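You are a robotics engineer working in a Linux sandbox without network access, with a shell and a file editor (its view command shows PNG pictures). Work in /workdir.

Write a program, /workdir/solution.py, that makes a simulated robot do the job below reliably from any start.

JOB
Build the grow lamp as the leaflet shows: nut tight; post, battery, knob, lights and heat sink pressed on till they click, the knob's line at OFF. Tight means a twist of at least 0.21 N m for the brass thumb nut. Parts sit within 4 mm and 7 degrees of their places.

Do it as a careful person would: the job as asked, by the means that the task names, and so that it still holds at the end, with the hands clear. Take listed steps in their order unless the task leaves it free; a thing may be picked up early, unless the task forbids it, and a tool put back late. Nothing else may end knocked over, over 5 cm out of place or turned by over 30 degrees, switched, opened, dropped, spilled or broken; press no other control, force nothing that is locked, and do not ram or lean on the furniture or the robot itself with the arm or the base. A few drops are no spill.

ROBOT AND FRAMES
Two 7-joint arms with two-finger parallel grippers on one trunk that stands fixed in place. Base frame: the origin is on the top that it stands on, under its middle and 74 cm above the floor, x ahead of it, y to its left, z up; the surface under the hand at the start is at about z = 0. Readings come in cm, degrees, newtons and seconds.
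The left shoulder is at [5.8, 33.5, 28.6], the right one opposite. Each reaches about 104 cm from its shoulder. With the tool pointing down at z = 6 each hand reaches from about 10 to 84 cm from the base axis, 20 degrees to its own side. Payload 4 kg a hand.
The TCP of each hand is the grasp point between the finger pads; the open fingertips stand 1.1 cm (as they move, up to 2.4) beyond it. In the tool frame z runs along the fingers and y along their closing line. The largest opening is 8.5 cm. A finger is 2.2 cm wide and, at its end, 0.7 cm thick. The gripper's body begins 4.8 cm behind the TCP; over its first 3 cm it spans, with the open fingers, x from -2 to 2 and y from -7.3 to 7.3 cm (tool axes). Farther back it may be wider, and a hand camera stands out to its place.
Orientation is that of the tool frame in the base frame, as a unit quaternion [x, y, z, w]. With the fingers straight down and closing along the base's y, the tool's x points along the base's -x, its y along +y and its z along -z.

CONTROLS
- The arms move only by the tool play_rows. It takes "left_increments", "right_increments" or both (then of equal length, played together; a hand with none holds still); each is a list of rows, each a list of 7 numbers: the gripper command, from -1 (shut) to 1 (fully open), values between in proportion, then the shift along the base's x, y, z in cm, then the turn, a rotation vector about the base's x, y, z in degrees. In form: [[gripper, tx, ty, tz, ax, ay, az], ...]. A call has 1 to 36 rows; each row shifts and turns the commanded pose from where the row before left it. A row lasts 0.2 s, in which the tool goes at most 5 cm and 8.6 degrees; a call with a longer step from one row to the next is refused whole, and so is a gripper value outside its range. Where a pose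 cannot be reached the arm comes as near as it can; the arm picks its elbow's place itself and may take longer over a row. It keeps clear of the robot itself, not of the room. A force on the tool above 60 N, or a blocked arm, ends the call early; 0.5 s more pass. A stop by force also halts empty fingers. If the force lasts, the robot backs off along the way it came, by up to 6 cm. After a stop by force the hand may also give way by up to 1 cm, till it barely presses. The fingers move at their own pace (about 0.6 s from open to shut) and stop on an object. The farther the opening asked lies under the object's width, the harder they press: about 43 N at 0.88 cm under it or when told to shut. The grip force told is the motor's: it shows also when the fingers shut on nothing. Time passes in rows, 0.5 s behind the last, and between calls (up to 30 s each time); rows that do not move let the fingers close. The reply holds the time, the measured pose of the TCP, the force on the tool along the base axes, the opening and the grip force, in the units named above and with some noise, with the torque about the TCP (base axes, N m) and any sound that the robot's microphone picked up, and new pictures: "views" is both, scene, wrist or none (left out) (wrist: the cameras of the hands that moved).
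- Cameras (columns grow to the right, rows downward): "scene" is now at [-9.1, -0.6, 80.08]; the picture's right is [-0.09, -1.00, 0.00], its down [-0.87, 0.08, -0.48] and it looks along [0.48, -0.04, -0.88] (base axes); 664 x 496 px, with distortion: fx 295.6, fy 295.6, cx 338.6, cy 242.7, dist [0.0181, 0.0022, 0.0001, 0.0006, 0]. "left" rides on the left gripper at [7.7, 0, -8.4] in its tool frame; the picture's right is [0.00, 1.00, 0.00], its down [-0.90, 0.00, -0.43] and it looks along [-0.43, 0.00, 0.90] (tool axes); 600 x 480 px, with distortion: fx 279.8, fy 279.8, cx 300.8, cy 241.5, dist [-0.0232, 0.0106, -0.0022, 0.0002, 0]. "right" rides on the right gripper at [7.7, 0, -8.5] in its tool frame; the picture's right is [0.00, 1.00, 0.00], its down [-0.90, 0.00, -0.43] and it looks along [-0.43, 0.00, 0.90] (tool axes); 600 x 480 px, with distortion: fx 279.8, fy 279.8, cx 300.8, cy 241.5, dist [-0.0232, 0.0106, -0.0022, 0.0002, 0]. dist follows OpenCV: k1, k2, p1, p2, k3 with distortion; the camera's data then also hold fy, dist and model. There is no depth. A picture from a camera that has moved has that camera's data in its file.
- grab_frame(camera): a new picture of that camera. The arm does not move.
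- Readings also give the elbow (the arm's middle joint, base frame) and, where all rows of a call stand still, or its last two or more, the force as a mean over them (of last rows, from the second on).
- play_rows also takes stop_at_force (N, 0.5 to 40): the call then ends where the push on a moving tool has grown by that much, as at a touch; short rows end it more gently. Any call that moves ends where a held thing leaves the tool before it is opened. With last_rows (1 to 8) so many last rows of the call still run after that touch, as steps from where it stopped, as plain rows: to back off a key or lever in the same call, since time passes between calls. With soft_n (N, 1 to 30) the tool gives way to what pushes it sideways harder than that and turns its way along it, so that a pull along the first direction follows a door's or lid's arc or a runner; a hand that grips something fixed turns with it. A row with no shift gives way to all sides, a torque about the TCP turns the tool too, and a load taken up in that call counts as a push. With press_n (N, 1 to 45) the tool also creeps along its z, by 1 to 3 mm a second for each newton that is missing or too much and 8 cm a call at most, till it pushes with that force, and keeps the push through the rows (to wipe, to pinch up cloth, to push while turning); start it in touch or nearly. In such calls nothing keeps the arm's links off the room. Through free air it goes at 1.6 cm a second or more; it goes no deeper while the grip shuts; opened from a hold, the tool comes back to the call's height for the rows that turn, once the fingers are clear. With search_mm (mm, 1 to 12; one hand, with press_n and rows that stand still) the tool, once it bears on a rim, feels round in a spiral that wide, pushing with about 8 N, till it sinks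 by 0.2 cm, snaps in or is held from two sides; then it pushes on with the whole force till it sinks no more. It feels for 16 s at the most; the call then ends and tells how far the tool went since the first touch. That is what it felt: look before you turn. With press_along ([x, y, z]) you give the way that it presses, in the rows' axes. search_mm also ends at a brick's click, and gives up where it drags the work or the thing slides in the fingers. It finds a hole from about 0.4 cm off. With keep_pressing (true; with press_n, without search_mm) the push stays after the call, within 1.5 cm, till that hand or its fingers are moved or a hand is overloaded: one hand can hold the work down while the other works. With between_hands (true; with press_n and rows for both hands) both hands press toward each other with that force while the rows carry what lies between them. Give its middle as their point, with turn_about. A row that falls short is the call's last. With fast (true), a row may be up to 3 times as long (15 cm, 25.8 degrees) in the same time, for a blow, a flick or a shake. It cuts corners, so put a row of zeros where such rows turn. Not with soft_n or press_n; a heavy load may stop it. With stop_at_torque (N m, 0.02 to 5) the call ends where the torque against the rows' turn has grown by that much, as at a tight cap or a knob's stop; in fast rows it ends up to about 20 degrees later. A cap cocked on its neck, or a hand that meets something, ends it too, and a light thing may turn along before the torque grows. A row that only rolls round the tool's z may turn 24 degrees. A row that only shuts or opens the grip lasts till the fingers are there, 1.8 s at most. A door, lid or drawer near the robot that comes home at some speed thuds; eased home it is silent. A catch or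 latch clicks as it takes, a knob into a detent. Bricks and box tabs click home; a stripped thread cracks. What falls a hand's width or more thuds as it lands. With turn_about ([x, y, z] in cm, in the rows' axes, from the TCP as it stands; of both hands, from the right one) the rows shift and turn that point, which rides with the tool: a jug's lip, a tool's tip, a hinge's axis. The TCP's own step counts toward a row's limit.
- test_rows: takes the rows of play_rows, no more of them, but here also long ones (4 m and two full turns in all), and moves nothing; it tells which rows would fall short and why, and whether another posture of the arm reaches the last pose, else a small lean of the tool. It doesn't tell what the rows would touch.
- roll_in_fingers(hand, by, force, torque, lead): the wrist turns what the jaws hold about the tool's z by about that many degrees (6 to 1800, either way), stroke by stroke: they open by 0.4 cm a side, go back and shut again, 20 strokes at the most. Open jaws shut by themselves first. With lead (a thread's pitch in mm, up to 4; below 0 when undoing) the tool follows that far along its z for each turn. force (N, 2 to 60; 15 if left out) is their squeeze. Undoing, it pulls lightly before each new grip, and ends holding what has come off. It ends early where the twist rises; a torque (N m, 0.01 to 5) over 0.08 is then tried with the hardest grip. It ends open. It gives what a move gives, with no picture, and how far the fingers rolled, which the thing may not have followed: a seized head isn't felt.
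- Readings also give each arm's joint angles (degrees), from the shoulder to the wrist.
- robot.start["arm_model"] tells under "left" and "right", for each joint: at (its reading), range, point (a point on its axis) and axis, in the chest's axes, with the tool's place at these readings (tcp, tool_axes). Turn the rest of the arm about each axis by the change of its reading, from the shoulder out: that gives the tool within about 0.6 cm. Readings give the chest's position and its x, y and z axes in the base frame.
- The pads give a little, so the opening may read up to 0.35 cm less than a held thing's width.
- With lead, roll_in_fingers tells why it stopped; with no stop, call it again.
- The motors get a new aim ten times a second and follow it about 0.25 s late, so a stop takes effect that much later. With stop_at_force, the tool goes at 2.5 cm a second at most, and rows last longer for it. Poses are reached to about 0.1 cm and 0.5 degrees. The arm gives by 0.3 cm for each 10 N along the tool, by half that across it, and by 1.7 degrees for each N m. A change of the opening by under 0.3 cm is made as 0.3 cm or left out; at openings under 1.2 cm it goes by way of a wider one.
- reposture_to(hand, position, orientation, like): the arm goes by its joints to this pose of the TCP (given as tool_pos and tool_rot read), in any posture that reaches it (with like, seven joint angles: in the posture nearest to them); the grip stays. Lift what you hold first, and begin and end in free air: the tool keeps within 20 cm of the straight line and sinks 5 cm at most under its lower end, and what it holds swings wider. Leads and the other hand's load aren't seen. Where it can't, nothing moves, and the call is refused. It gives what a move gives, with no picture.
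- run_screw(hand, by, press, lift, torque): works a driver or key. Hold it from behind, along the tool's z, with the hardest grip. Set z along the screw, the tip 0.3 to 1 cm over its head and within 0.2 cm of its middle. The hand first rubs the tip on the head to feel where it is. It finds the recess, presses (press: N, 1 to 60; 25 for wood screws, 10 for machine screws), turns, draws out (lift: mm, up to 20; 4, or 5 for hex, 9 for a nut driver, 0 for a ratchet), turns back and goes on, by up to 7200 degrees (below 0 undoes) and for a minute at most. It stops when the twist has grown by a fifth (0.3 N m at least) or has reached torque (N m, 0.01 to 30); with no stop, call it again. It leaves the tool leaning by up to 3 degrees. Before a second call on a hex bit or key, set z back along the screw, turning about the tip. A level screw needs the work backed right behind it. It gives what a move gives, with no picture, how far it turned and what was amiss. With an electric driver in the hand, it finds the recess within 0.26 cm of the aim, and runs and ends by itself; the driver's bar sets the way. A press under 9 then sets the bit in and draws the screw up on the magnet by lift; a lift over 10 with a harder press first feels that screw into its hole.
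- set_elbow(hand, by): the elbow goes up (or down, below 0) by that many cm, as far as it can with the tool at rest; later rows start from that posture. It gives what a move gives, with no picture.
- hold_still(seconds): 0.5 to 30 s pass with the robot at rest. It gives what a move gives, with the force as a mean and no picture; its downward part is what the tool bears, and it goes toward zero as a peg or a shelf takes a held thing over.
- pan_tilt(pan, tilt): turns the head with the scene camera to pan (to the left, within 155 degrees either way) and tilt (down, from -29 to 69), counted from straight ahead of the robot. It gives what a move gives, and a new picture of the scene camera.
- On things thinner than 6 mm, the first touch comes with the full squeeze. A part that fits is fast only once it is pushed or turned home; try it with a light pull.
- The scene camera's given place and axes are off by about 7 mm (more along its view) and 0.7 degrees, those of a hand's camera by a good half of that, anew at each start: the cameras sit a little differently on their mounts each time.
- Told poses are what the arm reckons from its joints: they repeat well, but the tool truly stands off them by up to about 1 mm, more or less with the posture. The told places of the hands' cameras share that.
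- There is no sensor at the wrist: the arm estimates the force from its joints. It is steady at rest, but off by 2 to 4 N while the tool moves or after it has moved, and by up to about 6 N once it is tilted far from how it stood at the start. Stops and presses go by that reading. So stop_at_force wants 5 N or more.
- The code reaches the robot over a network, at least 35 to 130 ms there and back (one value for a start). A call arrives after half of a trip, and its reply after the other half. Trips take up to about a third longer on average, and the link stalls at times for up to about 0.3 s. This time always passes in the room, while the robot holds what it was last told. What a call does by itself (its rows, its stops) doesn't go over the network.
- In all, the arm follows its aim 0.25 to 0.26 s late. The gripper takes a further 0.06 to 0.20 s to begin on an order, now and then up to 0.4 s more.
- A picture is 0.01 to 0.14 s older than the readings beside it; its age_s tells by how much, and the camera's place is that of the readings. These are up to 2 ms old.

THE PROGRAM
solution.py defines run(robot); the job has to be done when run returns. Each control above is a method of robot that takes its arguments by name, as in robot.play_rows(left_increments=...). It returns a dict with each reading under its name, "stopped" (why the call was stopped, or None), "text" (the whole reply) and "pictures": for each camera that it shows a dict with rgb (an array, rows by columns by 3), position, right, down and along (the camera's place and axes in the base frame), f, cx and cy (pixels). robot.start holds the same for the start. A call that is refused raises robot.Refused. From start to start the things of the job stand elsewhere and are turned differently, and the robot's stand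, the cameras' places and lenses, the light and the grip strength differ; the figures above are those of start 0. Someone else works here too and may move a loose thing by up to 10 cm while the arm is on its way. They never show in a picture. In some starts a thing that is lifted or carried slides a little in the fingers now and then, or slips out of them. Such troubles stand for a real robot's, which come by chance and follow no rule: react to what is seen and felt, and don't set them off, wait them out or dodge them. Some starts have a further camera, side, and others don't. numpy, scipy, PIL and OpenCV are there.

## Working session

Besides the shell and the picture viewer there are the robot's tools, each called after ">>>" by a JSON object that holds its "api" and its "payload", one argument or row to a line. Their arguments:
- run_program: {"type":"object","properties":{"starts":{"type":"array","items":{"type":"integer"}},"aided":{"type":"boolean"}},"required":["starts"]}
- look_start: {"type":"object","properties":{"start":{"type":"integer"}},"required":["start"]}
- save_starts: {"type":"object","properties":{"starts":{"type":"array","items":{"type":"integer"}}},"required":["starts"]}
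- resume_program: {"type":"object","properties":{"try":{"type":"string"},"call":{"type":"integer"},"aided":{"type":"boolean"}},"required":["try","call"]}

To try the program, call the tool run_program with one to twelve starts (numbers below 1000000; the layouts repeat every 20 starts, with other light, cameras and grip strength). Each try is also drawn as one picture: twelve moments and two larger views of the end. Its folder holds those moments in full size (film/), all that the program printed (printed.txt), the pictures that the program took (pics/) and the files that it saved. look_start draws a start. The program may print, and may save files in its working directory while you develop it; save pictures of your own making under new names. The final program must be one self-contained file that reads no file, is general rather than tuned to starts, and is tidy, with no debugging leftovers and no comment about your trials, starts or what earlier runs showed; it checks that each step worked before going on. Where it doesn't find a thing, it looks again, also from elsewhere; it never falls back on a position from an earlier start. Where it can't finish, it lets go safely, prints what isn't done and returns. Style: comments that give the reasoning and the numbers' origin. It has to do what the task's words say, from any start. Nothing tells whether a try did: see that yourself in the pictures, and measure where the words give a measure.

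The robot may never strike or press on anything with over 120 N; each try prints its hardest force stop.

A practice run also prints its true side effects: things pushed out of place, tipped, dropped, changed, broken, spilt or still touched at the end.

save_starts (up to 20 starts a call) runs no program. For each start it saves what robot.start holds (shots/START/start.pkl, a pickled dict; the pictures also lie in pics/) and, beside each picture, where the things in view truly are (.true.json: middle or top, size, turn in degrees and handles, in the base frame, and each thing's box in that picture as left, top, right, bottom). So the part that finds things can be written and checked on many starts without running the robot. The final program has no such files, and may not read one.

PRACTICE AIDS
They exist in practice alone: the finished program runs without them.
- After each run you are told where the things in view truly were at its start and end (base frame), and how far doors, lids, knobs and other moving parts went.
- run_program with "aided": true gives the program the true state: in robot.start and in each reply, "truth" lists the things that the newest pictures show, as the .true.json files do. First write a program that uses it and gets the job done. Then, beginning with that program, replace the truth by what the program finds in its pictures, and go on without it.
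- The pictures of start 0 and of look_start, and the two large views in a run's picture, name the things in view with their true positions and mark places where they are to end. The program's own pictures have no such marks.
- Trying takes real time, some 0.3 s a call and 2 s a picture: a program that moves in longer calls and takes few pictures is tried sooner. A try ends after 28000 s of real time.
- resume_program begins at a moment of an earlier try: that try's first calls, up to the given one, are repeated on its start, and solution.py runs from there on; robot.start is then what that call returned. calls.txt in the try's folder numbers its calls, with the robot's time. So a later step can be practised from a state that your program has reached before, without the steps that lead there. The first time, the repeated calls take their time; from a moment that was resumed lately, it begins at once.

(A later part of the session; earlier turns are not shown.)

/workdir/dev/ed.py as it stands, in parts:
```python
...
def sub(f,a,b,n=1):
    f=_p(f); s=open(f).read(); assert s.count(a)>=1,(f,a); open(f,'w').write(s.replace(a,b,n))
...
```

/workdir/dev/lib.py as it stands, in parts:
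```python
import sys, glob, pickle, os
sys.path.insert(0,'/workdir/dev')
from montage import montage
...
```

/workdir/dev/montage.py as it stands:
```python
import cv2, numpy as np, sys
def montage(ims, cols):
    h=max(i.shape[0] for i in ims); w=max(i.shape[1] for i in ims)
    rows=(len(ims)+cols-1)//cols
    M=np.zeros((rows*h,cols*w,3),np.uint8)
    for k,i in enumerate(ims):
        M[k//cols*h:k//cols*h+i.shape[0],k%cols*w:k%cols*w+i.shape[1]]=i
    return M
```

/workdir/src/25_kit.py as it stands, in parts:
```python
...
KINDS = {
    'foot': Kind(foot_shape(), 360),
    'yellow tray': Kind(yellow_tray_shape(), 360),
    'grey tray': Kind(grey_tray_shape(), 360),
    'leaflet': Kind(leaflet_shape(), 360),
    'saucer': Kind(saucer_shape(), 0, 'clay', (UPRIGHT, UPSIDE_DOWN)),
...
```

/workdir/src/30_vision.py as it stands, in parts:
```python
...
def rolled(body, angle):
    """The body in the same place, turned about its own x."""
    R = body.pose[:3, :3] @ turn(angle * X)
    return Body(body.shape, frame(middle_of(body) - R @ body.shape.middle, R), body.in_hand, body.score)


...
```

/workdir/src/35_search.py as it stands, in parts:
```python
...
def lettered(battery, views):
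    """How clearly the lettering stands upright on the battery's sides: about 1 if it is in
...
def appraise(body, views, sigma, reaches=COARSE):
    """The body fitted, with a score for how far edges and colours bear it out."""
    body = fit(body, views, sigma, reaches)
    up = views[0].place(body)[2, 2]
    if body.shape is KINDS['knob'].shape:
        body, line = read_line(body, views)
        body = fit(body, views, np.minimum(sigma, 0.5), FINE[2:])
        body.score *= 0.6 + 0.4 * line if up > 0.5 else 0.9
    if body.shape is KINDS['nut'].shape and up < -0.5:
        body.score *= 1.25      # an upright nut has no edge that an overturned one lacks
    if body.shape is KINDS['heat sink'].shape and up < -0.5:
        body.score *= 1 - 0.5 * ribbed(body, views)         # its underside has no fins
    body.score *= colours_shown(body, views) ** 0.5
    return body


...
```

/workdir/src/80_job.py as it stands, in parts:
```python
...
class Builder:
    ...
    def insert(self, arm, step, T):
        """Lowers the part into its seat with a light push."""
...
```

```bash
cd /workdir; sed -n 1,300p src/80_job.py
```

```text
# ---------------------------------------------------------------- the job

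SURE = 0.42         # true fits score 0.5 to 0.9, chance fits mostly under 0.35
# How far a thing may be from where it was last seen (three shifts, three turns):
STANDING = [0.3, 0.3, 0.03, 0.15, 0.15, 2]          # squarely on its support,
LEANING = [0.3, 0.3, 0.3, 3, 3, 3]                  # on or against something else,
HELD = [0.08, 0.06, 0.02, 0.15, 0.3, 1]             # fast in the fingers (tool axes)
MIDDLE = np.array([32.0, -4.0, 0.0])        # of the table's part between the arms
TRAY_OF = {name: 'grey tray' if name in ('head', 'heat sink') or 'light' in name else 'yellow tray' for name in KINDS}


class Builder:
    """Works with one arm at a time while the other waits at the table's side."""

    def __init__(self, robot):
        self.robot, self.scene = robot, Scene()
        self.arms = [Arm(robot, 'right'), Arm(robot, 'left')]
        self.parked = set()
        self.grips, self.failed = [], []        # tried in this try at a step, and in earlier ones
        self.clicks_before, self.pokes, self.detours, self.fell = 0, 0, 0, False        # of the step in hand

    # ---- moving

    def obstacles(self, *but):
        return [TABLE, TRUNK] + self.scene.others(*but)

    def park(self, arm):
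        if arm not in self.parked:
            self.route(arm, arm.rest)
            self.parked.add(arm)

    def travel(self, arm, T):
        for other in self.arms:
            if other is not arm:
                self.park(other)
        self.parked.discard(arm)
        self.route(arm, T)

    def route(self, arm, T):
        for attempt in range(3):
            if attempt or abs(arm.joints[2]) > 50 and arm.order[2, 3] > OVERHEAD - 1:
                # The elbow has wandered, and a joint may be at its end: mend that high up.
                arm.move([shifted(arm.order, max(OVERHEAD + 3 - arm.order[2, 3], 0) * Z)])
                self.feel(arm)
                arm.repose()
            walls = [TRUNK] + [hand_at(other.order, OPEN) for other in self.arms if other is not arm]
            if arm.move(plan_route(arm, T, self.scene.others() + [TABLE], walls), 3.0 if arm.held else 4.5):
                return self.feel(arm)
            met = arm.reply['stopped']
            arm.move(arm.trail[:-4:-1])
            self.feel(arm)
            if met:
                break
        raise Setback('the arm did not get there')

    def feel(self, arm):
        """Checks that what the hand holds is still between its fingers."""
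        if arm.held and arm.width < arm.held_width - 0.5:
            raise Setback('it slipped out of the fingers')

    # ---- seeing

    def note_blockers(self, views):
        """Tells the views which known things may hide others."""
        for view in views:
            view.blockers = self.scene.others() + ([view.arm.held] if view.arm.held else [])

    def look_at(self, arm, target, twists):
        views = []
        for twist in twists:
            cost, T = plan_view(arm, target, twist)
            if cost < np.inf:
                self.travel(arm, T)
                views.append(arm.look())
        return views

    def sweep(self, arm, turned=0):
        """Views of the middle of the table from all round, then of the arm's own side."""
        views = self.look_at(arm, MIDDLE, np.array([-125, -45, 45, 125]) + turned)
        for x, y, twist in ((31, 24, 50), (28, 33, 0), (31, 45, -40)):
            views += self.look_at(arm, np.array([x, -y * arm.sign, 0.0]), [twist + turned])
        return views

    def find(self, name, views, centre, reach, rests=None, fallen=False):
        """Searches the views for a thing, and notes it if it is there."""
        self.note_blockers(views)
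        found = search(KINDS[name], views, self.scene.ground(name, centre, reach), rests, fallen)
        if found and found[0].score > SURE:
            self.scene.put(name, found[0])
            self.scene.put(name, self.scene.rested(name))
            return True
        return False

    def survey(self):
        """Calibrates both cameras, and finds everything on the table."""
        missing = set(KINDS)
        for turned in (0, 20, -20):
            views = [view for arm in self.arms for view in self.sweep(arm, turned)]
            if 'foot' not in missing or self.find_foot(views):
                missing = self.take_stock(views, missing - {'foot'})
            if not missing:
                break
        for name in ('foot', 'post'):       # the hands must not go low among unseen tall things
            if name in missing:
                raise Lost(f'the {name} is nowhere to be seen')
        for arm in self.arms[::-1]:
            self.calibrate_near(arm, [view for view in views if view.arm is arm])

    def find_foot(self, views):
        """Finds the foot, and by it the cameras' true places."""
        sweeps = {arm: [view for view in views if view.arm is arm] for arm in self.arms}
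        for arm in self.arms:
            balance(arm, sweeps[arm])
        found = search(KINDS['foot'], [view for sweep in sweeps.values() for view in sweep[:4]],
                       self.scene.ground('foot', MIDDLE, 26))
        if found and all(calibrate(arm, found[0], sweeps[arm]) > 0.5 for arm in self.arms):
            self.scene.put('foot', appraise(found[0], views, [0.5, 0.5, 0.02, 0.02, 0.02, 2]))
        return 'foot' in self.scene.things

    def take_stock(self, views, sought):
        """Searches the views for those things.  Gives the ones that are missing still."""
        missing = {name for name, centre in (('yellow tray', (32, 27)), ('grey tray', (32, -33)), ('leaflet', (52, -4)))
                   if name in sought and not self.find(name, views, centre, 20)}
        if 'leaflet' in missing:        # it is taken to stand as near as the trays leave room for
            self.scene.put('leaflet', Body(KINDS['leaflet'].shape, frame((46, -4, 0), turn(-90 * Z))))
        for knower in (self.scene, *self.arms):
            knower.corner = self.scene.things['leaflet'].pose[:2, 3] + CORNER
        # Large parts first, so that no piece of one is taken for a small part, and the
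        # knob before the white light, from which only its line tells it.
        for name in sorted(STEP_OF, key=lambda name: -round(KINDS[name].shape.radius)):
            tray, places = self.scene.things.get(TRAY_OF[name]), []
            if tray and name in STANDS:
                places.append((apply(tray.pose, (*STANDS[name], 0)), 1.5, [UPRIGHT]))
            if tray:
                places.append((middle_of(tray), 24))
            if name in sought and not any(self.find(name, views, *place) for place in places + [(MIDDLE, 65)]):
                missing.add(name)
        return missing

    def calibrate_near(self, arm, views):
        """From one height a shift of the camera looks much like a turn of it: two views
        of the foot from as near as the work will be tell them apart."""
        foot, near = self.scene.things['foot'], []
        for twists in ((-90, -60, -120, -30), (90, 120, 60, 30))[::1 if arm.twist(arm.order) < 0 else -1]:
            poses = (plan_view(arm, foot.pose[:3, 3], twist, height)[1] for height in (9, 13) for twist in twists)
            T = next((T for T in poses if pose_cost(arm, T, (OPEN,), self.obstacles()) < 2), None)
            if T is not None:
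                self.travel(arm, T)
                near.append(arm.look())
        if near and self.follow('foot', near):
            calibrate(arm, foot, views + near)

    def look_round(self, centre, arm=None):
        """Three views of a place from above."""
        arm = arm or min(self.arms, key=lambda arm: plan_view(arm, centre, 0)[0] + 0.5 * (arm in self.parked))
        return self.look_at(arm, centre, (-90, 0, 90) if arm.twist(arm.order) < 0 else (90, 0, -90))

    def locate(self, name, arm=None):
        """Finds a thing that isn't where it was: near by first, then all over the table."""
        last, part = self.scene.things.get(name), name in STEP_OF
        if last and part and self.scene.seated(name, 2) and self.follow(name, self.look_round(middle_of(last), arm)):
            return
        if last:
            centre = middle_of(last) * [1, 1, 0]
            if self.find(name, self.look_round(centre, arm), centre, 22, fallen=part):
                return
        for turned in (10, -20):
            views = [view for arm in ([arm] if arm else self.arms) for view in self.sweep(arm, turned)]
            if self.find(name, views, MIDDLE, 65, fallen=part):
                return
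        raise Lost(f'the {name} is nowhere to be seen')

    def follow(self, name, views):
        """Fits a thing anew from where it was.  Gives whether it is there still."""
        self.note_blockers(views)
        last, fixed = self.scene.rested(name), name == 'foot' or name in self.scene.built
        body = refit(last, views, (STANDING,) if fixed else (STANDING, LEANING))
        if name == 'nut':
            body = max(body, appraise(rolled(last, 180), views, STANDING), key=score_of)
        if body.score > SURE:
            self.scene.put(name, body)
        return body.score > SURE

    def follow_held(self, arm, views):
        """Measures how the part lies in the fingers.  One camera tells its depth and tilt
        less well than the table did on which it stood, so these stand unless it has slid:
        that is downward, and only a long part also swings."""
        self.feel(arm)
        self.note_blockers(views)
        held, down = arm.held, -views[-1].tool[2, :3] * [1, 0, 1]
        long = held.shape.radius > 5
        slid = [0.1 + 0.3 * abs(down[0]), 0.06, 0.1 + 0.3 * abs(down[2]), 0.3, 3 if long else 0.5, 2]
        best = refit(held, views, (HELD, slid))
        if best.score < max(SURE, 0.7 * held.score):
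            pivot = frame(Z * (fingertip(arm.width) - 0.5))
            for drop, tilt in itertools.product((0, 0.5, 1.0, 1.5), (0, -7, 7, -15, 15, -25, 25) if long else (0,)):
                T = shifted(pivot @ frame(R=turn(tilt * Y)) @ inverse(pivot) @ held.pose, drop * down)
                other = appraise(Body(held.shape, T, True), views, slid)
                if other.score > 1.15 * best.score + 0.04:
                    best = other
        if best.score > 0.3:
            arm.held = best

    # ---- taking and leaving

    def resting_poses(self, name, part, rests):
        """Poses in which a part may be left, for each free place, nearest first: one in easy
        reach, with room for the hand."""
        shape, obstacles, room = part.shape, self.obstacles(name), Shape().prism(O, 5.5, 0.15, 30, edges='')
        turns = [turn(yaw * Z) @ turn(rest) for rest in rests for yaw in range(0, 360, 20)]
        given = []
        for p in sorted(self.scene.ground(name, MIDDLE, 42)(3.0), key=lambda p: np.linalg.norm(p - middle_of(part))):
            if (16 < p[0] < 46 and p[2] < DECK and all(np.linalg.norm(p - other) > 8 for other in given)
                    and any(arm.leeway(frame(p + 3 * Z, DOWN)) > 4 for arm in self.arms)
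                    and crowding(Body(room, frame(p)), obstacles) < np.inf):
                poses = [frame(p - (R @ shape.middle) * [1, 1, 0] - lowest(Body(shape, frame(R=R))) * Z, R) for R in turns]
                poses = [T for T in poses if not way_clear(Body(shape, shifted(T, 1.2 * Z)), obstacles, Z, 1.0)]
                if poses:
                    given.append(p)
                    yield poses

    def choose(self, step):
        """A plan to seat the part, or to leave it somewhere from where that is easier;
        and whether it is the first of these."""
        part, obstacles = self.scene.things[step.part], self.obstacles(step.part)
        upright, overturned = part.pose[2, 2] > 0.7, part.pose[2, 2] < -0.5
        goals = [shifted(self.scene.seat(step), step.proud * Z) @ spin for spin in step.spins]
        plan = None
        if upright or step.part != 'knob':          # a lying knob doesn't show its line
            leans = (0,) if step.part == 'nut' else LEANS       # the wrist must spin the nut about its axis
            plan = plan_move(self.arms, step, part, goals, obstacles, self.failed, leans)
        # A part goes in best from an upright grip, but the post would hardly stand on the table.
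        if plan and (upright and (plan.cost < 6.5 or self.detours) or step.part == 'post' or self.detours > 3):
            return plan, True
        # One grip turns a part by a quarter.  So one that is overturned, or lies with its top
        # side hemmed in, is first laid on its edge with that side open to the next grip.
        stand, edge = (UPRIGHT,), (ON_END, np.negative(ON_END))
        for rests in [stand] if upright else [edge, (UPSIDE_DOWN,)] if overturned else [stand, edge]:
            for goals in itertools.islice(self.resting_poses(step.part, part, rests), 10 if rests is edge else 4):
                if rests is edge:
                    goals = [goal for goal in goals if open_to_grip(self.arms, step.holds[0], goal, obstacles)]
                detour = goals and plan_move(self.arms, step.unmarked, part, goals, obstacles, self.failed)
                if upright:
                    worth = detour and not (plan and plan.cost + 2 < detour.cost)
                else:
                    worth = detour and (detour.cost < 8.5 or self.detours)
                if worth:
                    return detour, False
        if plan:
            return plan, True
        raise Setback('no grip reaches it')

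    def grip(self, plan):
        """Shuts the fingers on the part.  Gives False if it wasn't where it had been planned for."""
        arm, name, things = plan.arm, plan.step.part, self.scene.things
        planned = things[name].pose
        arm.opening = min(plan.opening, OPEN)
        self.grips.append((arm, planned @ plan.grasp))
        self.travel(arm, backed(planned @ plan.grasp, STANDOFF))
        views = [arm.look()]
        if not self.follow(name, views):
            self.locate(name)
            return False
        seen = things[name].pose
        if not plan.step.period:        # a round part may be taken at any heading
            seen = frame(seen[:3, 3], turn_onto(planned[:3, 2], seen[:3, 2]) @ planned[:3, :3])
        if apart(planned @ plan.grasp, seen @ plan.grasp, 0.7, 12):
            return False
        T = seen @ plan.grasp
        if not arm.move([backed(T, STANDOFF), T], 1.0, stop_at_force=10):
            arm.move([backed(arm.order, 0.2)])
        views.append(arm.look())
        there = self.follow(name, views[1:]) and self.follow(name, views)
        held = inverse(views[1].tool) @ things[name].pose
        aim_error = apply(held, plan.hold.middle) - apply(inverse(plan.grasp), plan.hold.middle)
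        if not there or np.abs(aim_error).max() > 0.45:
            arm.move([backed(arm.order, STANDOFF)], 2.0)
            self.locate(name)
            raise Setback('it is not between the fingers')
        if np.abs(aim_error[:2]).max() > 0.08:
            aim_error[2] = 0
            arm.move([shifted(arm.order, arm.order[:3, :3] @ aim_error)])
            held = shifted(held, -aim_error)
        arm.fingers(0)
        if not -0.4 < arm.width - plan.hold.width < 0.25:
            self.let_go(arm, plan.opening)
            self.locate(name)
            raise Setback('the fingers missed it')
        held = shifted(held, -apply(held, plan.hold.middle)[1] * Y)
        arm.held, arm.held_width = squared(Body(things.pop(name).shape, held, True), Y), arm.width
        return True

    def let_go(self, arm, opening):
        arm.fingers(opening)
        arm.held = None
        # The first row takes back what a press has left of its push.
        arm.move([arm.pose, backed(arm.pose, 1.0), backed(arm.pose, STANDOFF)], 2.5)
```

```bash
cd /workdir; sed -n 301,600p src/80_job.py
```

```text
    def set_down(self, arm, step, goal, T):
        """Leaves the held part at the goal, with the tool at about T."""
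        self.travel(arm, shifted(self.tool_for(arm, step, T, goal), 2 * Z))
        self.follow_held(arm, [arm.look()])
        T = self.tool_for(arm, step, T, goal)
        arm.move([shifted(T, 1.5 * Z), shifted(T, 0.3 * Z)], 1.0, stop_at_force=12)
        self.touch_down(arm, 6)
        self.scene.put(step.part, Body(arm.held.shape, frame(arm.pose[:3, 3], T[:3, :3]) @ arm.held.pose))
        self.let_go(arm, arm.width + 1.6)

    def put_away(self, arm, step):
        """Leaves the held part at a free place, upright if the grip allows it."""
        part, rests, options = Body(arm.held.shape, arm.pose @ arm.held.pose), KINDS[step.part].rests, []
        for goals in self.resting_poses(step.part, part, rests + (ON_END,)):
            for goal in goals:
                T = goal @ inverse(arm.held.pose)
                cost = pose_cost(arm, T, (arm.width, arm.width + 1.6), self.obstacles())
                options += [(cost + 3 * (1 - goal[2, 2]), goal, T)] * bool(cost < np.inf)
            if any(cost < 8 for cost, _, _ in options):
                break
        if not options:
            raise Setback('there is no place to leave it')
        self.set_down(arm, step.unmarked, *min(options, key=lambda option: option[0])[1:])

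    # ---- fitting a part

    def tool_for(self, arm, step, near, goal=None):
        """The tool's pose that brings the held part to the goal (its seat, if none is
        given), closest to the given one."""
        goal, held = self.scene.seat(step) if goal is None else goal, near @ arm.held.pose
        if step.period:
            goal = min((goal @ spin for spin in step.spins), key=lambda T: np.linalg.norm(offset(held, T)[3:]))
        else:
            goal = frame(goal[:3, 3], turn_onto(held[:3, 2], goal[:3, 2]) @ held[:3, :3])
        return goal @ inverse(arm.held.pose)

    def line_up(self, arm, step, T):
        """Brings the held part over its seat, by pictures that show both.  The first is
        taken from the side, as the part may hide the seat from above."""
        hover, views = (step.entry + 0.9) * Z, []
        for _ in range(7):
            T = self.tool_for(arm, step, T)
            if not views:
                asides = [shifted(T, hover + Z + side * T[:3, 1]) for side in (3.5, -3.5, 0)]
                self.travel(arm, min(asides, key=lambda P: arm.strain(P) + 3 * (P is asides[2])
                                     + way_clear(hand_at(P, arm.width), self.obstacles(), Z, 1)))
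            else:
                arm.move([shifted(T, hover + 0.5 * Z)] * (len(views) == 1) + [shifted(T, hover)], 1.5)
            views.append(arm.look())
            self.follow_held(arm, views[-2:])
            if not self.follow(step.on, views):
                self.locate('foot', arm)
                views = []
                continue
            T = self.tool_for(arm, step, T)
            if len(views) > 1 and not apart(views[-1].tool @ arm.held.pose, shifted(T, hover) @ arm.held.pose,
                                            0.05 + 0.05 * len(views), 1.5):
                return T
        raise Setback(f'it does not come over its seat on the {step.on}')

    def bear_down(self, arm, force):
        """Presses down till the tool sinks no more."""
        for _ in range(4):
            z = arm.pose[2, 3]
            arm.press(force)
            if z - arm.pose[2, 3] < 0.25 or arm.reply['stopped']:
                break
        self.feel(arm)

    def touch_down(self, arm, force):
        """The same from free air, where a slanting tool may feel up to 6 N already."""
        self.bear_down(arm, force + np.clip(arm.upward_force - 1, 0, 5))

    def insert(self, arm, step, T):
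        """Lowers the part into its seat with a light push."""
        for _ in range(2):
            T = self.line_up(arm, step, T)
            arm.move([shifted(T, (step.entry + 0.15) * Z)], 1.0, stop_at_force=15)
            self.touch_down(arm, 8)
            if arm.pose[2, 3] - T[2, 3] > step.lodged and not self.clicked():
                arm.press(12, search_mm=3)
                arm.yield_to_sides()
                self.bear_down(arm, 10)
            height = arm.pose[2, 3] - T[2, 3]
            if height < step.lodged or self.clicked():
                if height > step.proud + 0.25 and not step.clicks:
                    self.bear_down(arm, 16)
                return
            arm.move([arm.pose, shifted(arm.pose, (step.entry + 1) * Z)], 1.0)
        raise Setback('it does not go in')

    def clicked(self):
        return sum(arm.clicks for arm in self.arms) > self.clicks_before

    def press_home(self, arm, forces):
        for force in forces:
            if not self.clicked():
                arm.press(force)

    def poke(self, name):
        """Presses a part home with the shut fingertips, which can't slide on it as a grip does."""
        body = self.scene.things[name]
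        top = apply(body.pose, (0, 0, body.shape.corners[:, 2].max()))
        arm, T = plan_poke(sorted(self.arms, key=lambda arm: arm in self.parked), top + 0.2 * Z, self.obstacles(name))
        self.pokes += 1
        if arm is None:
            raise Setback('no finger reaches it')
        arm.opening = 0
        self.travel(arm, shifted(T, 2.5 * Z))
        arm.move([shifted(T, 0.4 * Z)], 1.0, stop_at_force=12)
        self.touch_down(arm, 10)
        self.press_home(arm, (22, 32, 40, 45))
        for _ in range(2):      # the force is read up to 4 N high, and a tight fit takes 45: add 5 N at a time
            if not self.clicked():
                arm.shove(5 * GIVE)
        arm.move([arm.pose, shifted(arm.pose, STANDOFF * Z)], 3.0)

    def tighten(self, arm):
        """Spins the nut down its 1.25 mm thread, six turns in all.  Asks for 0.35 N m, well
        over the 0.21 that count as tight, and well under the 0.6 at which the pads slip."""
        arm.held = None
        for torque in (0.35,) * 4 + (0.27,):
            z = arm.pose[2, 3]
            stopped = arm.take(self.robot.roll_in_fingers(
                hand=arm.side, by=1080, force=15, torque=torque, lead=1.25))['stopped']
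            if stopped or arm.pose[2, 3] > z + 0.1:
                break
        arm.order, arm.opening = arm.pose, arm.width
        return 'twist' in (stopped or '')

    def release(self, arm, step):
        """Lets go of a part in its seat, and makes it fast if the grip can.  Gives whether it is."""
        name, width = step.part, arm.held_width
        if step.clicks and slant(arm.pose) < 25:
            # Above some 30 N a part slides in the fingers; on the post they bear on its collar.
            self.press_home(arm, (18, 28, 38, 45) if width < 1.5 else (18, 28))
        self.feel(arm)
        self.scene.put(name, Body(arm.held.shape, self.tool_for(arm, step, arm.pose) @ arm.held.pose))
        fast = self.tighten(arm) if name == 'nut' else self.clicked() or not step.clicks
        self.let_go(arm, width + 1.3)
        return fast

    def inspect(self, step):
        """Checks in pictures that a part sits in its seat; if it isn't there, finds it."""
        arm = next(arm for arm in self.arms if arm not in self.parked)
        for look in range(3):
            views = self.look_round(self.scene.seat(step)[:3, 3], arm) if look else [arm.look()]
            there, seen = self.follow(step.on, views), self.follow(step.part, views)
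            if seen and self.scene.seated(step.part, 0.35):
                return
            if look and (there or seen):
                break
            if look == 1:       # the lamp has been moved, and the part may have gone with it
                self.locate('foot', arm)
                self.scene.put(step.part, Body(KINDS[step.part].shape, self.scene.seat(step)))
        if not seen:
            self.locate(step.part)
        raise Setback('it does not sit in its seat')

    def turn_in_seat(self, step):
        """Takes a part again without lifting it, to tighten the nut or to set the knob."""
        part = self.scene.things[step.part]
        goals = [self.scene.seat(step) @ spin for spin in step.spins]
        plan = plan_move(self.arms, step, part, goals, self.obstacles(step.part), self.failed, (0,))
        if not plan:
            raise Setback('no grip reaches it')
        if not self.grip(plan):
            return False
        if step.period:
            arm = plan.arm
            arm.move([frame(arm.order[:3, 3], self.tool_for(arm, step, arm.order)[:3, :3])], stop_at_torque=0.5)
        return self.release(plan.arm, step)

    def mount(self, step):
        """One try at a step.  Gives True when the part is in its seat and fast."""
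        name = step.part
        if name not in self.scene.things:
            self.locate(name)
        in_seat = self.scene.seated(name, step.lodged)
        if not in_seat or not (name == 'nut' or self.clicked() or step.clicks and self.pokes < 2):
            self.clicks_before, self.pokes = sum(arm.clicks for arm in self.arms), 0
            plan, direct = self.choose(step)
            if not self.grip(plan):
                return False
            arm = plan.arm
            arm.move([shifted(arm.order, 1.0 * Z)], 1.0)
            self.follow_held(arm, [arm.look()])
            if not direct:
                self.set_down(arm, plan.step, plan.goal, plan.goal @ plan.grasp)
                self.detours += 1
                return False
            self.insert(arm, step, plan.goal @ plan.grasp)
            fast = self.release(arm, step)
        elif name == 'nut' or name == 'knob' and self.clicked():
            fast = self.turn_in_seat(step)
        else:
            fast = False
        if step.clicks and not self.clicked():
            self.poke(name)
        self.inspect(step)
        if not (fast or self.clicked()):
            if name == 'battery':       # its top and bottom look alike, but it clicks only the right way up
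                self.scene.put(name, rolled(self.scene.things[name], 180))
            raise Setback('it is not fast')
        if name == 'knob' and abs(self.scene.misfit(name)[3]) > 4.5:
            raise Setback('its line is not at OFF')
        return True

    def recover(self, step):
        """After a setback: nothing in the hands, and the part's place known."""
        for arm in self.arms:
            if arm.held and arm.width > arm.held_width - 0.5:
                self.put_away(arm, step)
            elif arm.held:
                self.scene.put(step.part, Body(arm.held.shape, arm.pose @ arm.held.pose))
                arm.held, self.fell = None, True
                arm.move([arm.pose, shifted(arm.pose, 3 * Z)])
                arm.opening = OPEN
                self.locate(step.part)

    def complete(self, step):
        """Tries a step till it is done."""
        self.failed, self.pokes, self.detours, self.fell = [], 0, 0, False
        self.clicks_before, losses = sum(arm.clicks for arm in self.arms), 0
        for _ in range(12):
            self.grips = []
            try:
                self.recover(step)
                if self.mount(step):
                    return self.scene.built.append(step.part)
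            except (Setback, self.robot.Refused) as setback:
                print(f'{step.part}: {setback}')
                self.failed += self.grips
                losses += isinstance(setback, Lost)
                if losses > 1:
                    break
        raise Setback(f'the {step.part} could not be put on')

    def check_saucer(self):
        """The saucer only lies in its ring, with 0.2 cm of play: what fell may have knocked it out."""
        step = STEP_OF['saucer']
        views = self.look_round(self.scene.seat(step)[:3, 3])
        self.follow('foot', views)
        self.scene.built.remove('saucer')
        if self.follow('saucer', views) and self.scene.seated('saucer', 0.25) and self.scene.misfit('saucer')[0] < 0.3:
            self.scene.built.append('saucer')
        else:
            self.complete(step)

    def build(self):
        self.survey()
        for step in STEPS:
            self.complete(step)
            if self.fell and step.part != 'saucer':
                self.check_saucer()

    def finish(self):
        """Leaves both hands empty and clear of the work."""
        for arm in sorted(self.arms, key=lambda arm: not arm.held):
            try:
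                if arm.held:
                    self.give_up(arm)
                self.park(arm)
            except (Setback, self.robot.Refused) as trouble:
                print(f'The {arm.side} arm is not parked: {trouble}.')

    def give_up(self, arm):
        """Lets go of a part for good: at a free place, or else on whatever is under it."""
        try:
            self.put_away(arm, next(step for step in STEPS if KINDS[step.part].shape is arm.held.shape))
        except (Setback, self.robot.Refused):
            if arm.width > arm.held_width - 0.5:
                depth = min(lowest(mover) for mover in movers(arm, arm.order))
                arm.move([shifted(arm.order, -depth * Z)], 0.5, stop_at_force=7)
            self.let_go(arm, arm.width + 1.6)


def run(robot):
    builder = Builder(robot)
    try:
        builder.build()
    except (Setback, robot.Refused) as trouble:
        print(f'Stopped: {trouble}.')
    builder.finish()
    missing = [step.part for step in STEPS if step.part not in builder.scene.built]
    print('Not done: ' + ', '.join(missing) if missing else 'The lamp is built.')
```

```bash
cd /workdir; cat dev/t24.py; echo ------; cat dev/t25.py; echo -----; cat dev/t7.py; echo ----; cat dev/t27.py; echo; cat dev/ed.py; cat dev/hook.py; cat dev/drop.py; cat dev/sum.sh; cat dev/seg.sh
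```

```text
"""t24.py RUN n part : replays search and planning of a fallen part"""
from t7 import *
def case(run,n,name,count=3,verbose=True):
    R=Run(run); tr=R.truth(n); rb=Rb(); rb.start=R.L[0][2]; b=Builder.__new__(Builder); b.arms=[Arm(rb,s) for s in ('right','left')]; b.scene=sc=Scene(); b.failed=[]; b.parked=set(); b.detours=0
    for k in NAMES:
        if NAMES[k] in tr and k!=name: sc.things[k]=Body(KINDS[k].shape,true_pose(k,tr))
    for kn in (sc,*b.arms): kn.corner=sc.things['leaflet'].pose[:2,3]+CORNER
    for st in STEPS:
        if st.part==name: break
        sc.built.append(st.part)
    t=tr[NAMES[name]]; views=[R.view(k) for k in sorted(k for k in R.files if k<=n)[-count:]]; b.note_blockers(views)
    key=f'/tmp/case_{run}_{n}.pkl'
    if verbose or not os.path.exists(key):
        F=search(KINDS[name],views,sc.ground(name,np.array(t['centre'])+[3,2,0],22),None,True); pickle.dump(F[0].pose if F else None,open(key,'wb'))
        print(run,name,'T',t['centre'],t['tilt'],'|',' ; '.join(f"{middle_of(f).round(1)} t{angle_between(f.pose[:3,2],Z):.0f} s{f.score:.2f}" for f in F[:3]))
    T=pickle.load(open(key,'rb'))
    if T is not None: sc.put(name,Body(KINDS[name].shape,T)); sc.put(name,sc.rested(name))
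    return b,st,views
CASES=[('021_start34',289,'blue light',14),('021_start35',81,'battery',3),('021_start37',282,'red light',3),('021_start39',181,'post',3),('021_start31',196,'spacer',3),('027_start44',79,'battery',3),('027_start1076',72,'battery',3),('027_start1025',158,'post',3)]
if __name__=='__main__':
    for c in [CASES[int(i)] for i in sys.argv[2:]] or CASES:
        b,st,views=case(*c,verbose=sys.argv[1]=='s'); print('   ',chain(b,st) if c[2] in b.scene.things else None,flush=True)
------
from t24 import *
import collections,lib
def why(b,st):
    part=b.scene.things[st.part]; obs=b.obstacles(st.part); names={id(v):k for k,v in b.scene.things.items()}; names[id(TABLE)]='table'; names[id(TRUNK)]='trunk'
    print(part.pose[:3,:3].T, lowest(part)); C=collections.defaultdict(collections.Counter)
    for hold,lean in itertools.product(st.holds,LEANS):
      for yaw in hold.yaws[:2]:
        for depth,side,cost in bites(hold,lean):
          g=grasp_pose(hold,yaw,lean,depth,side)
          for spin in st.spins:
            T=part.pose@spin@g
            if slant(T)>62: continue
            for arm in b.arms:
                if lowest(hand_at(T,hold.width))<=lowest(part)+.06: r='low'
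                elif crowding(hand_at(g,hold.width+.7),[Body(part.shape,np.eye(4))])==np.inf: r='self'
                elif max(arm.strain(T),arm.strain(backed(T,4)),arm.strain(shifted(T,5*Z)))==np.inf: r='strain'
                else:
                    hit=[names[id(o)] for o in obs if any(crowding(hand_at(T,w),[o])==np.inf for w in (hold.width,hold.width+.9))]
                    c=pose_cost(arm,T,(hold.width,hold.width+.9),obs)
                    r='+'.join(hit) or ('way' if c==np.inf else f'ok{c+cost:.0f}')
                C[(hold.width,lean,arm.side[0])][r]+=1
    for k,c in C.items(): print(k,dict(c))
if __name__=='__main__':
    b,st,v=case(*CASES[int(sys.argv[1])],verbose=False); why(b,st)
-----
"""detour planning on true scenes: t7.py layout part [rest]"""
from t5 import *
def setup(k,part):
    arms,sc=scene_of(k); b=Builder.__new__(Builder); b.arms=arms; b.scene=sc; b.failed=[]; b.parked=set(); b.detours=0
    for st in STEPS:
        if st.part==part: return b,st
        sc.put(st.part,Body(KINDS[st.part].shape,sc.seat(st))); sc.built.append(st.part)
def chain(b,st):
    out=[]
    for i in range(4):
        t=time.time()
        try: p,direct=b.choose(st)
        except Setback as e: out.append(str(e)); break
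        body=b.scene.things[st.part]; tip=apply(p.grasp,(0,0,fingertip(p.hold.width)))-p.hold.middle
        out.append(f"{p.arm.side[0]} sl{slant(body.pose@p.grasp):.0f}>{slant(p.goal@p.grasp):.0f} c{p.cost:.1f} d{tip@p.grasp[:3,2]:.2f} s{tip@p.grasp[:3,0]:.1f} to{apply(p.goal,body.shape.middle).round(0)} {time.time()-t:.0f}s")
        if direct: break
        b.scene.put(st.part,Body(body.shape,p.goal))
    return ' | '.join(out)
def lay(b,st,rest,yaw,at=None):
    body=b.scene.things[st.part]; sh=body.shape; R=turn(yaw*Z)@turn(rest); m=middle_of(body) if at is None else np.array(at,float); m[2]=b.scene.floor(m[None])[0]
    b.scene.put(st.part,Body(sh,frame(m-R@sh.middle-((sh.corners-sh.middle)@R[2]).min()*Z,R)))
if __name__=='__main__':
    for k,part,ax in ((4,'red light',[-0.07,1,0]),(15,'white light',[.35,-.94,0])):
        b,st=setup(k,part); lay(b,st,ON_SIDE,heading(ax)+90); print(k,part,b.scene.things[part].pose[:3,2],chain(b,st),flush=True)
    for k,part,rest,yaw,at in ((4,'nut',UPSIDE_DOWN,0,None),(0,'nut',UPSIDE_DOWN,0,None),(5,'nut',ON_SIDE,30,None),(1,'knob',UPSIDE_DOWN,0,None),(2,'knob',ON_SIDE,70,None),(3,'blue light',UPSIDE_DOWN,0,(22,-15,0)),(6,'heat sink',UPSIDE_DOWN,80,None),(7,'head',UPSIDE_DOWN,90,None),(8,'post',(88,0,0),90,(30,12,0)),(9,'spacer',ON_SIDE,10,(20,10,0)),(10,'battery',ON_SIDE,40,None)):
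        b,st=setup(k,part); lay(b,st,rest,yaw,at); print(k,part,rest,chain(b,st),flush=True)
----
from t24 import *
def show(tag,body,views): print(tag,f'n{len(views)} t{angle_between(body.pose[:3,2],Z):.0f}',np.array([lettered(rolled(body,a),views) for a in (0,90,180,270)]),flush=True)
for c in (CASES[1],CASES[5],CASES[6]):
    b,st,views=case(*c,verbose=True); show(c[0],b.scene.things['battery'],views)
for run in ('027_start1076','027_start44','027_start36','027_start1003','027_start1018','027_start1093','027_start47','021_start38'):
    R=Run(run); views=[R.view(k) for k in sorted(R.files)[:14]]; tr=R.truth(sorted(R.files)[13]); body=Body(KINDS['battery'].shape,true_pose('battery',tr)); near=best_views(middle_of(body),views); body=fit(body,near,STANDING); show(run+' survey',body,near)
    rs=[r for r in R.R if r['name']=='battery' and r['kind']=='follow' and r['ok'] and r['views']==1][:5]
    print('    ',*[np.array([lettered(rolled(Body(body.shape,r['pose']),a),[R.view(r['n'])]) for a in (0,90,180,270)]) for r in rs])

def _p(f): return '/workdir/'+(f if '.' in f else f'src/{f}.py')
def sub(f,a,b,n=1):
    f=_p(f); s=open(f).read(); assert s.count(a)>=1,(f,a); open(f,'w').write(s.replace(a,b,n))
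def between(f,a,b,new):
    f=_p(f); s=open(f).read(); i=s.index(a); j=s.index(b,i+1) if b else len(s); open(f,'w').write(s[:i]+new+s[j:])


# ==== development hook (not part of the final program)
import pickle as _pk, time as _tm, traceback as _tb
np.set_printoptions(precision=2, suppress=True, linewidth=220)
_REPLAY = False; _F = [None]; _LOG = []; _NAME = {id(k.shape): n for n, k in KINDS.items()}; _ST = {'t': 0, 'truth': {}, 'n': 0, 'stamp': {}}
_TN = {'foot':'lamp foot','saucer':'clay saucer','head':'white lamp head','spacer':'black spacer','battery':'green battery','knob':'timer knob','post':'square lamp post','nut':'brass thumb nut','red light':'red plug-in light','blue light':'blue plug-in light','white light':'white plug-in light','heat sink':'black heat sink','leaflet':'grow lamp leaflet','yellow tray':'yellow lamp tray','grey tray':'grey lamp tray'}
def _w(*a):
    if _F[0]: print_(f"[{_ST['n']} {_ST['t']:.0f}]", *a, file=_F[0], flush=True)
def _tr(n):
    t = _ST['truth'].get(_TN[n])
    return f"T{t['centre']} y{t['yaw']:.0f} t{t['tilt']}" + ('' if _ST['stamp'][_TN[n]] == _ST['n'] else '(old)') if t else ''
def _bd(b, T=None):
    T = b.pose if T is None else T
    return f"{apply(T, b.shape.middle)} y{heading(T[:3,0]):.1f} t{angle_between(T[:3,2], Z):.1f} s{b.score:.2f}"
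import fcntl as _fc, weakref as _wr, resource as _rs, ctypes as _ct
_LK = []; _VS = _wr.WeakSet()
def _lock(views):
    _VS.update(views)
    while not _LK and len(views) > 5 and not _REPLAY:
        for i in (0, 1):
            f = open(f'/tmp/devlock{i}', 'w')
            try: _fc.flock(f, _fc.LOCK_EX | _fc.LOCK_NB); _LK.append(f); return
            except OSError: f.close()
        import select; select.select([], [], [], 1.0)
def _unlock():
    if _LK:
        for v in _VS:
            for a in ('tones', 'slopes', 'level', 'open_pixels'): v.__dict__.pop(a, None)
        _ct.CDLL('libc.so.6').malloc_trim(0); _LK.pop().close()
_search = search
def search(kind, views, *a): _lock(views); return _search(kind, views, *a)
class _Proxy:
    def __init__(s, r): s.r = r; s.start = r.start; s.Refused = r.Refused; _LOG.append(('start', {}, s.pack(r.start)))
    def pack(s, rep):
        rep = dict(rep); rep['pictures'] = {k: {**p, 'rgb': None} for k, p in (rep.get('pictures') or {}).items()}
        return rep
    def __getattr__(s, m):
        def f(**k):
            if _ST['n'] > 750: raise RuntimeError('too long')
            _unlock(); rep = getattr(s.r, m)(**k); _ST['n'] += 1; _ST['t'] = rep.get('time_s', 0)
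            if not _REPLAY: _LOG.append((m, k, s.pack(rep)))
            for t in rep.get('truth') or []: _ST['truth'][t['name']] = t; _ST['stamp'][t['name']] = _ST['n']
            x = [l for l in rep['text'].split('\n') if not l.startswith(('stops so far', 'left_', 'right_', 'chest', 'head pan', 'time_s', 'left joints', 'right joints'))]
            side = k.get('hand') or ('left' if 'left_increments' in k else 'right')
            o = {a: b for a, b in k.items() if a in ('press_n', 'search_mm', 'torque')}
            if x or o or m != 'play_rows': _w('   ', m[:4], side[0], o, ' | '.join(x)[:260], rep[side + '_tool_pos'], 'F', rep[side + '_contact_force'], 'w', rep[side + '_width'])
            return rep
        return f
def _wrap(owner, name, after):
    get = (lambda: globals()[name]) if owner is None else (lambda: getattr(owner, name)); f = get()
    def g(*a, **k):
        try: r = f(*a, **k)
        except Setback as e:
            if not hasattr(e, 'told'): e.told = 1; _w('!! SETBACK in', name, e)
            raise
        after(r, *a, **k); return r
    globals().__setitem__(name, g) if owner is None else setattr(owner, name, g)
_wrap(None, 'search', lambda r, kind, views, *a: _w('search', _NAME[id(kind.shape)], len(views), ' | '.join(_bd(b) for b in r[:2]), _tr(_NAME[id(kind.shape)])))
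_wrap(None, 'calibrate', lambda r, arm, *a: _w('calib', arm.side, f'{r:.2f}', offset(np.eye(4), arm.correction)))
_wrap(None, 'balance', lambda r, arm, *a: _w('gains', arm.side, arm.gains))
_last = [None]; _REC = []
def _rec(kind, name, body, view, **k):
    t = _ST['truth'].get(_TN[name]); fresh = t and _ST['stamp'][_TN[name]] == _ST['n']
    _REC.append(dict(kind=kind, name=name, n=_ST['n'], side=view.arm.side, pose=view.place(body), middle=apply(view.place(body), body.shape.middle), score=body.score, tool=view.tool, corr=view.arm.correction.copy(), mount=view.arm.told_mount.copy(), truth=t if fresh else None, **k))
_wrap(None, 'appraise', lambda r, *a: _last.__setitem__(0, r))
_wrap(None, 'refit', lambda r, *a: _last.__setitem__(0, r))
_wrap(Builder, 'inspect', lambda r, s, st: _w('  misfit', np.array(s.scene.misfit(st.part))))
_wrap(Builder, 'follow', lambda r, s, name, views: (r and _last.__setitem__(0, s.scene.things[name])) or _rec('follow', name, _last[0], views[-1], ok=r, views=len(views)) or _w('  follow', name, len(views), 'ok' if r else 'FAIL', _bd(_last[0]), _tr(name)))
_wrap(Builder, 'follow_held', lambda r, s, arm, v: _rec('held', _NAME[id(arm.held.shape)], arm.held, v[-1]) or _w('  held', _bd(arm.held, v[-1].place(arm.held)), 'tool', apply(arm.held.pose, arm.held.shape.middle), _tr(_NAME[id(arm.held.shape)])))
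_wrap(Builder, 'choose', lambda r, s, st: _w('== PLAN', st.part, r[0].arm.side, 'direct' if r[1] else 'DETOUR', f'cost {r[0].cost:.1f} slant {slant(s.scene.things[st.part].pose@r[0].grasp):.0f} open {r[0].opening:.1f}'))
_wrap(Builder, 'line_up', lambda r, s, arm, st, T: _w('  lined', r[:3, 3]))
_wrap(Builder, 'mount', lambda r, s, st: _w('DONE' if r else 'again', st.part, _tr(st.part), f'cpu {_tm.process_time():.0f} mb {_rs.getrusage(0).ru_maxrss >> 10}'))
_wrap(Arm, 'move', lambda r, arm, path, *a, **k: r or _w('  MOVE ENDED', path[-1][:3, 3], arm.pose[:3, 3], arm.joints))
_wrap(Builder, 'check_saucer', lambda r, s: _w('again: saucer checked', np.array(s.scene.misfit('saucer')), _tr('saucer')))
for _n in ('grip', 'insert', 'poke', 'route', 'locate', 'inspect', 'set_down', 'put_away', 'survey'): _wrap(Builder, _n, lambda *a, **k: None)
_run = run
print_ = print
def print(*a): _w('PRINT', *a); a[0].startswith(('The lamp', 'Not done', 'CRASH')) and print_(*a)
def run(robot):
    _F[0] = open('log.txt', 'w')
    try: _run(_Proxy(robot))
    except Exception: _w(_tb.format_exc()); print('CRASH', _tb.format_exc()[-120:])
    finally:
        if not _REPLAY: _pk.dump(_LOG, open('log.pkl', 'wb')); _pk.dump(_REC, open('rec.pkl', 'wb'))

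# ==== fault injection (development only): drops a few parts in mid-carry
_move = Arm.move; _DROP = {}
def _dropping(arm, path, step=4.5, **k):
    if not _DROP:
        rng = np.random.default_rng(int(abs(sum(arm.robot.start['left_joint angles'])) * 10 + arm.robot.start['pictures']['left']['rgb'].sum() % 1000))
        _DROP.update({STEPS[i].part: rng.uniform(0.25, 0.95) for i in rng.choice(11, 3, replace=False)}); _DROP['x'] = 0; _w('DROPS', _DROP)
    name = arm.held and _NAME[id(arm.held.shape)]
    if name in _DROP and step == 3.0 and len(path) > 8 and arm.opening == 0:
        i = int(_DROP.pop(name) * (len(path) - 4))
        _move(arm, path[:i + 1], step); arm.opening = min(arm.width + 2, OPEN); _move(arm, path[i + 1:i + 3], step); arm.fingers(0)
        _w('INJECTED again', name, arm.pose[:3, 3]); arm.trail = []
        return False
    return _move(arm, path, step, **k)
Arm.move = _dropping
#!/bin/sh
# troubles of each run of a batch
for d in /workdir/runs/$1*; do echo "# $(basename $d) $(grep -c DONE $d/log.txt) $(tail -1 $d/log.txt | cut -c1-70)"; grep -E "SETBACK|again|FAIL|DETOUR|MOVE ENDED|search_mm|Error" $d/log.txt | sed -E 's/ +/ /g' | cut -c1-${3:-150} | head -${2:-8}; done
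#!/bin/sh
# dev/seg.sh run from to : log lines between call numbers, compact
awk -v a=$2 -v b=$3 '{n=substr($1,2)+0} n>=a&&n<=b' /workdir/runs/$1/log.txt | grep -v -E "${4:-PRINT}" | sed -E "s/ +/ /g; s/^\[([0-9]+) [0-9]+\]/\1/; s/play //; s/\{'press_n': ([0-9]+)\}/p\1/; s/\{'press_n': ([0-9]+), 'search_mm': [0-9.]+\} the \w+ tool went since the first touch:/SEARCH/; s/stopped in row [0-9]+ \(\w+ hand\)://; s/; the commanded pose is now the measured one//; s/, / /g; s/follow //; s/\[ /[/g; s/ \]/]/g" | cut -c1-${5:-190}
```

```bash
cd /workdir/dev; cat > /tmp/e1.py <<'EOF'
import sys; sys.path.insert(0,'/workdir/dev')
from ed import *
sub('35_search','''    if body.shape is KINDS['nut'].shape and up < -0.5:''','''    if body.shape is KINDS['battery'].shape and not body.in_hand:
        # A plain face reads within 0.05 of nothing; so in doubt it lies as it was thought to.
        body = rolled(body, max((0, 90, 180, 270), key=lambda roll: lettered(rolled(body, roll), views) - 0.15 * bool(roll)))
    if body.shape is KINDS['nut'].shape and up < -0.5:''')
EOF
python /tmp/e1.py; cat lib.py | head -80; time python t24.py s 1 5 6
```

```text
import sys, glob, pickle, os
sys.path.insert(0,'/workdir/dev')
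from montage import montage
for _f in sorted(glob.glob('/workdir/src/*.py')): exec(compile(open(_f).read(),_f,'exec'))
np.set_printoptions(precision=2,suppress=True,linewidth=160)
class FakeArm0:
    def __init__(s,side,x=np.zeros(6)):
        s.side=side
        a=np.radians(25.45)
        s.told_mount=frame([7.638,-0.027,-8.542],turn([-.03,0,.06])@np.c_[[0,1,0],[-np.cos(a),0,-np.sin(a)],[-np.sin(a),0,np.cos(a)]])
        s.mount=s.told_mount@frame(x[:3],turn(x[3:]))
def overlay(view,bodies,scale=3,box=None,gam=1.,pad=15):
    pts=[]
    for b in bodies:
        i=view.shown(b)
        if not len(i): continue
        T=inverse(view.camera)@view.place(b); Q=apply(T,b.shape.edges[0][i]); pts.append(view.pixels(Q))
    pts=np.vstack(pts) if pts else np.array([[0,0],[599,479.]])
    if box is None: box=np.r_[np.maximum(pts.min(0)-pad,0),np.minimum(pts.max(0)+pad,[600,480])].astype(int)
    im=(255*(view.lens["rgb"][box[1]:box[3],box[0]:box[2],::-1]/255)**gam).astype(np.uint8)
    if scale>20: scale=scale/max(im.shape[:2])
    im=cv2.resize(im,None,fx=scale,fy=scale,interpolation=cv2.INTER_CUBIC)
    for p in (pts-box[:2]+.5)*scale-.5: cv2.circle(im,tuple((p*8).round().astype(int)),8,(255,0,255),-1,cv2.LINE_AA,3)
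    return im[::-1,::-1].copy()
def dimfit(build,p0,poses,viewsets,sig,reaches=(3,2,2,1.5,1.2,1.2,1,1),free=None,in_hand=False,psig=.1):
    """fit dimensions (dict) and poses (one per view set)"""
    p=dict(p0); names=free or list(p); poses=list(poses); start=list(poses)
    for reach in reaches:
        sh=build(**p); dP=[]
        for n in names:
            s2=build(**{**p,n:p[n]+1e-6}); dP.append((s2.edges[0]-sh.edges[0])/1e-6 if len(s2.edges[0])==len(sh.edges[0]) else (sh.edges[0]-build(**{**p,n:p[n]-1e-6}).edges[0])/1e-6)
        m=len(names); N=m+6*len(poses); pr=np.r_[np.full(m,1/psig**2),np.tile(1/np.maximum(sig,1e-4)**2,len(poses))]
        H=np.diag(pr); b=-pr*np.r_[[p[n]-p0[n] for n in names],np.concatenate([np.r_[a[:3,3]-s[:3,3],turn_of(a[:3,:3]@s[:3,:3].T)] for a,s in zip(poses,start)])]
        for k,views in enumerate(viewsets):
            body=Body(sh,poses[k],in_hand)
            for v in views:
                i=v.shown(body)
                if not len(i): continue
                g,Q,r=v.pull(body,i,reach); R=(inverse(v.camera)@v.place(body))[:3,:3]
                J=np.zeros((len(r),N)); J[:,m+6*k:m+6*k+6]=pose_rows(v,body,g,Q)
                for j,d in enumerate(dP): J[:,j]=(g*(d[i]@R.T)).sum(1)
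                H+=J.T@J; b+=J.T@r
        x=np.linalg.solve(H,b)
        for j,n in enumerate(names): p[n]+=x[j]
        poses=[nudged(T,x[m+6*k:m+6*k+6]) for k,T in enumerate(poses)]
    sd=np.sqrt(np.diag(np.linalg.inv(H)))
    print(' '.join(f'{n}={p[n]:.3f}({sd[j]*1000:.0f})' for j,n in enumerate(names)))
    sh=build(**p); bodies=[Body(sh,T,in_hand) for T in poses]
    for b,vs in zip(bodies,viewsets): print('  pose',b.pose[:3,3],turn_of(b.pose[:3,:3]),'score %.2f'%agreement(b,vs,[v.shown(b) for v in vs]))
    return p,bodies

class FakeArm(FakeArm0):
    def __init__(s,side,x=np.zeros(6)):
        FakeArm0.__init__(s,side); s.correction=frame(x[:3],turn(x[3:])); s.__dict__.pop('mount',None); s.held=None; s.gains=np.ones(3,np.float32)
FakeArm0.__init__=(lambda f:lambda s,side:(setattr(s,'side',side),setattr(s,'told_mount',frame([7.638,-0.027,-8.542],turn([-.03,0,.06])@np.c_[[0,1,0],[-np.cos(np.radians(25.45)),0,-np.sin(np.radians(25.45))],[-np.sin(np.radians(25.45)),0,np.cos(np.radians(25.45))]])))and None)(None)
FakeArm.mount=property(lambda s:s.told_mount@s.correction)
def survey_log(k):
    L=pickle.load(open(sorted(glob.glob(f'/workdir/runs/01[12]_start{k}/log.pkl'))[-1],'rb'))
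    arms={s:FakeArm(s) for s in ('right','left')}
    views=[View(arms['right' if i<7 else 'left'],r) for i,r in enumerate(L[1:])]
    for s,a in arms.items():
        Ms=[inverse(frame(r[s+'_tool_pos'],Rotation.from_quat(r[s+'_tool_rot']).as_matrix()))@told_camera(r['pictures'][s]) for r in L if s in r['pictures']]
        a.told_mount=nudged(Ms[0],np.mean([offset(Ms[0],M) for M in Ms],0))
    for a in arms.values(): balance(a,[v for v in views if v.arm is a])
    truth={}
    for r in L: truth.update({t['name']:t for t in r['truth']})
    return L,arms,views,truth
NAMES={'foot':'lamp foot','saucer':'clay saucer','head':'white lamp head','spacer':'black spacer','battery':'green battery','knob':'timer knob','post':'square lamp post','nut':'brass thumb nut','red light':'red plug-in light','blue light':'blue plug-in light','white light':'white plug-in light','heat sink':'black heat sink','leaflet':'grow lamp leaflet','yellow tray':'yellow lamp tray','grey tray':'grey lamp tray'}
def true_pose(name,truth):
    t=truth[NAMES[name]]; R=turn(t['yaw']*Z); p=np.r_[t['centre'][:2],t['foot_top_z'][0]]
    if name=='head': p=p-7.425*R[:,0]
    if name=='leaflet': p=p-9.65*R[:,1]
    return frame(p,R)
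import json
def pic_view(run,i,width,corr):
    """the i-th picture after the start's of a run, without log.pkl"""
    fs=[f for f in sorted(glob.glob(f'/workdir/runs/{run}/pics/*.png')) if '/000_' not in f]; f=fs[i]; side='left' if 'left' in f else 'right'
    p=json.load(open(f[:-3]+'json')); p['rgb']=cv2.imread(f)[...,::-1].copy()
    return View(FakeArm(side,np.array(corr,float)),{'pictures':{side:p},side+'_width':width})
class Run:
021_start35 battery T [27.7, 3.2, 2.1] 83 | [27.7  3.3  2.1] t83 s0.80 ; [27.6  3.1  1.6] t90 s0.49
    no grip reaches it
027_start44 battery T [14.8, 11.2, 1.4] 180 | [14.9 11.3  1.3] t180 s0.82
    r sl45>45 c6.7 d0.52 s0.6 to[ 38. -10.   2.] 2s | r sl45>45 c5.0 d1.03 s0.0 to[ 38. -10.   1.] 1s | l sl0>0 c0.7 d0.85 s0.0 to[18. -5.  3.] 0s
027_start1076 battery T [28.0, 16.2, 1.8] 0 | [28.  16.3  1.7] t0 s0.87
    r sl20>20 c4.3 d0.32 s-0.0 to[ 20. -12.   3.] 1s
real	0m29.937s
user	0m29.604s
sys	0m0.173s
```

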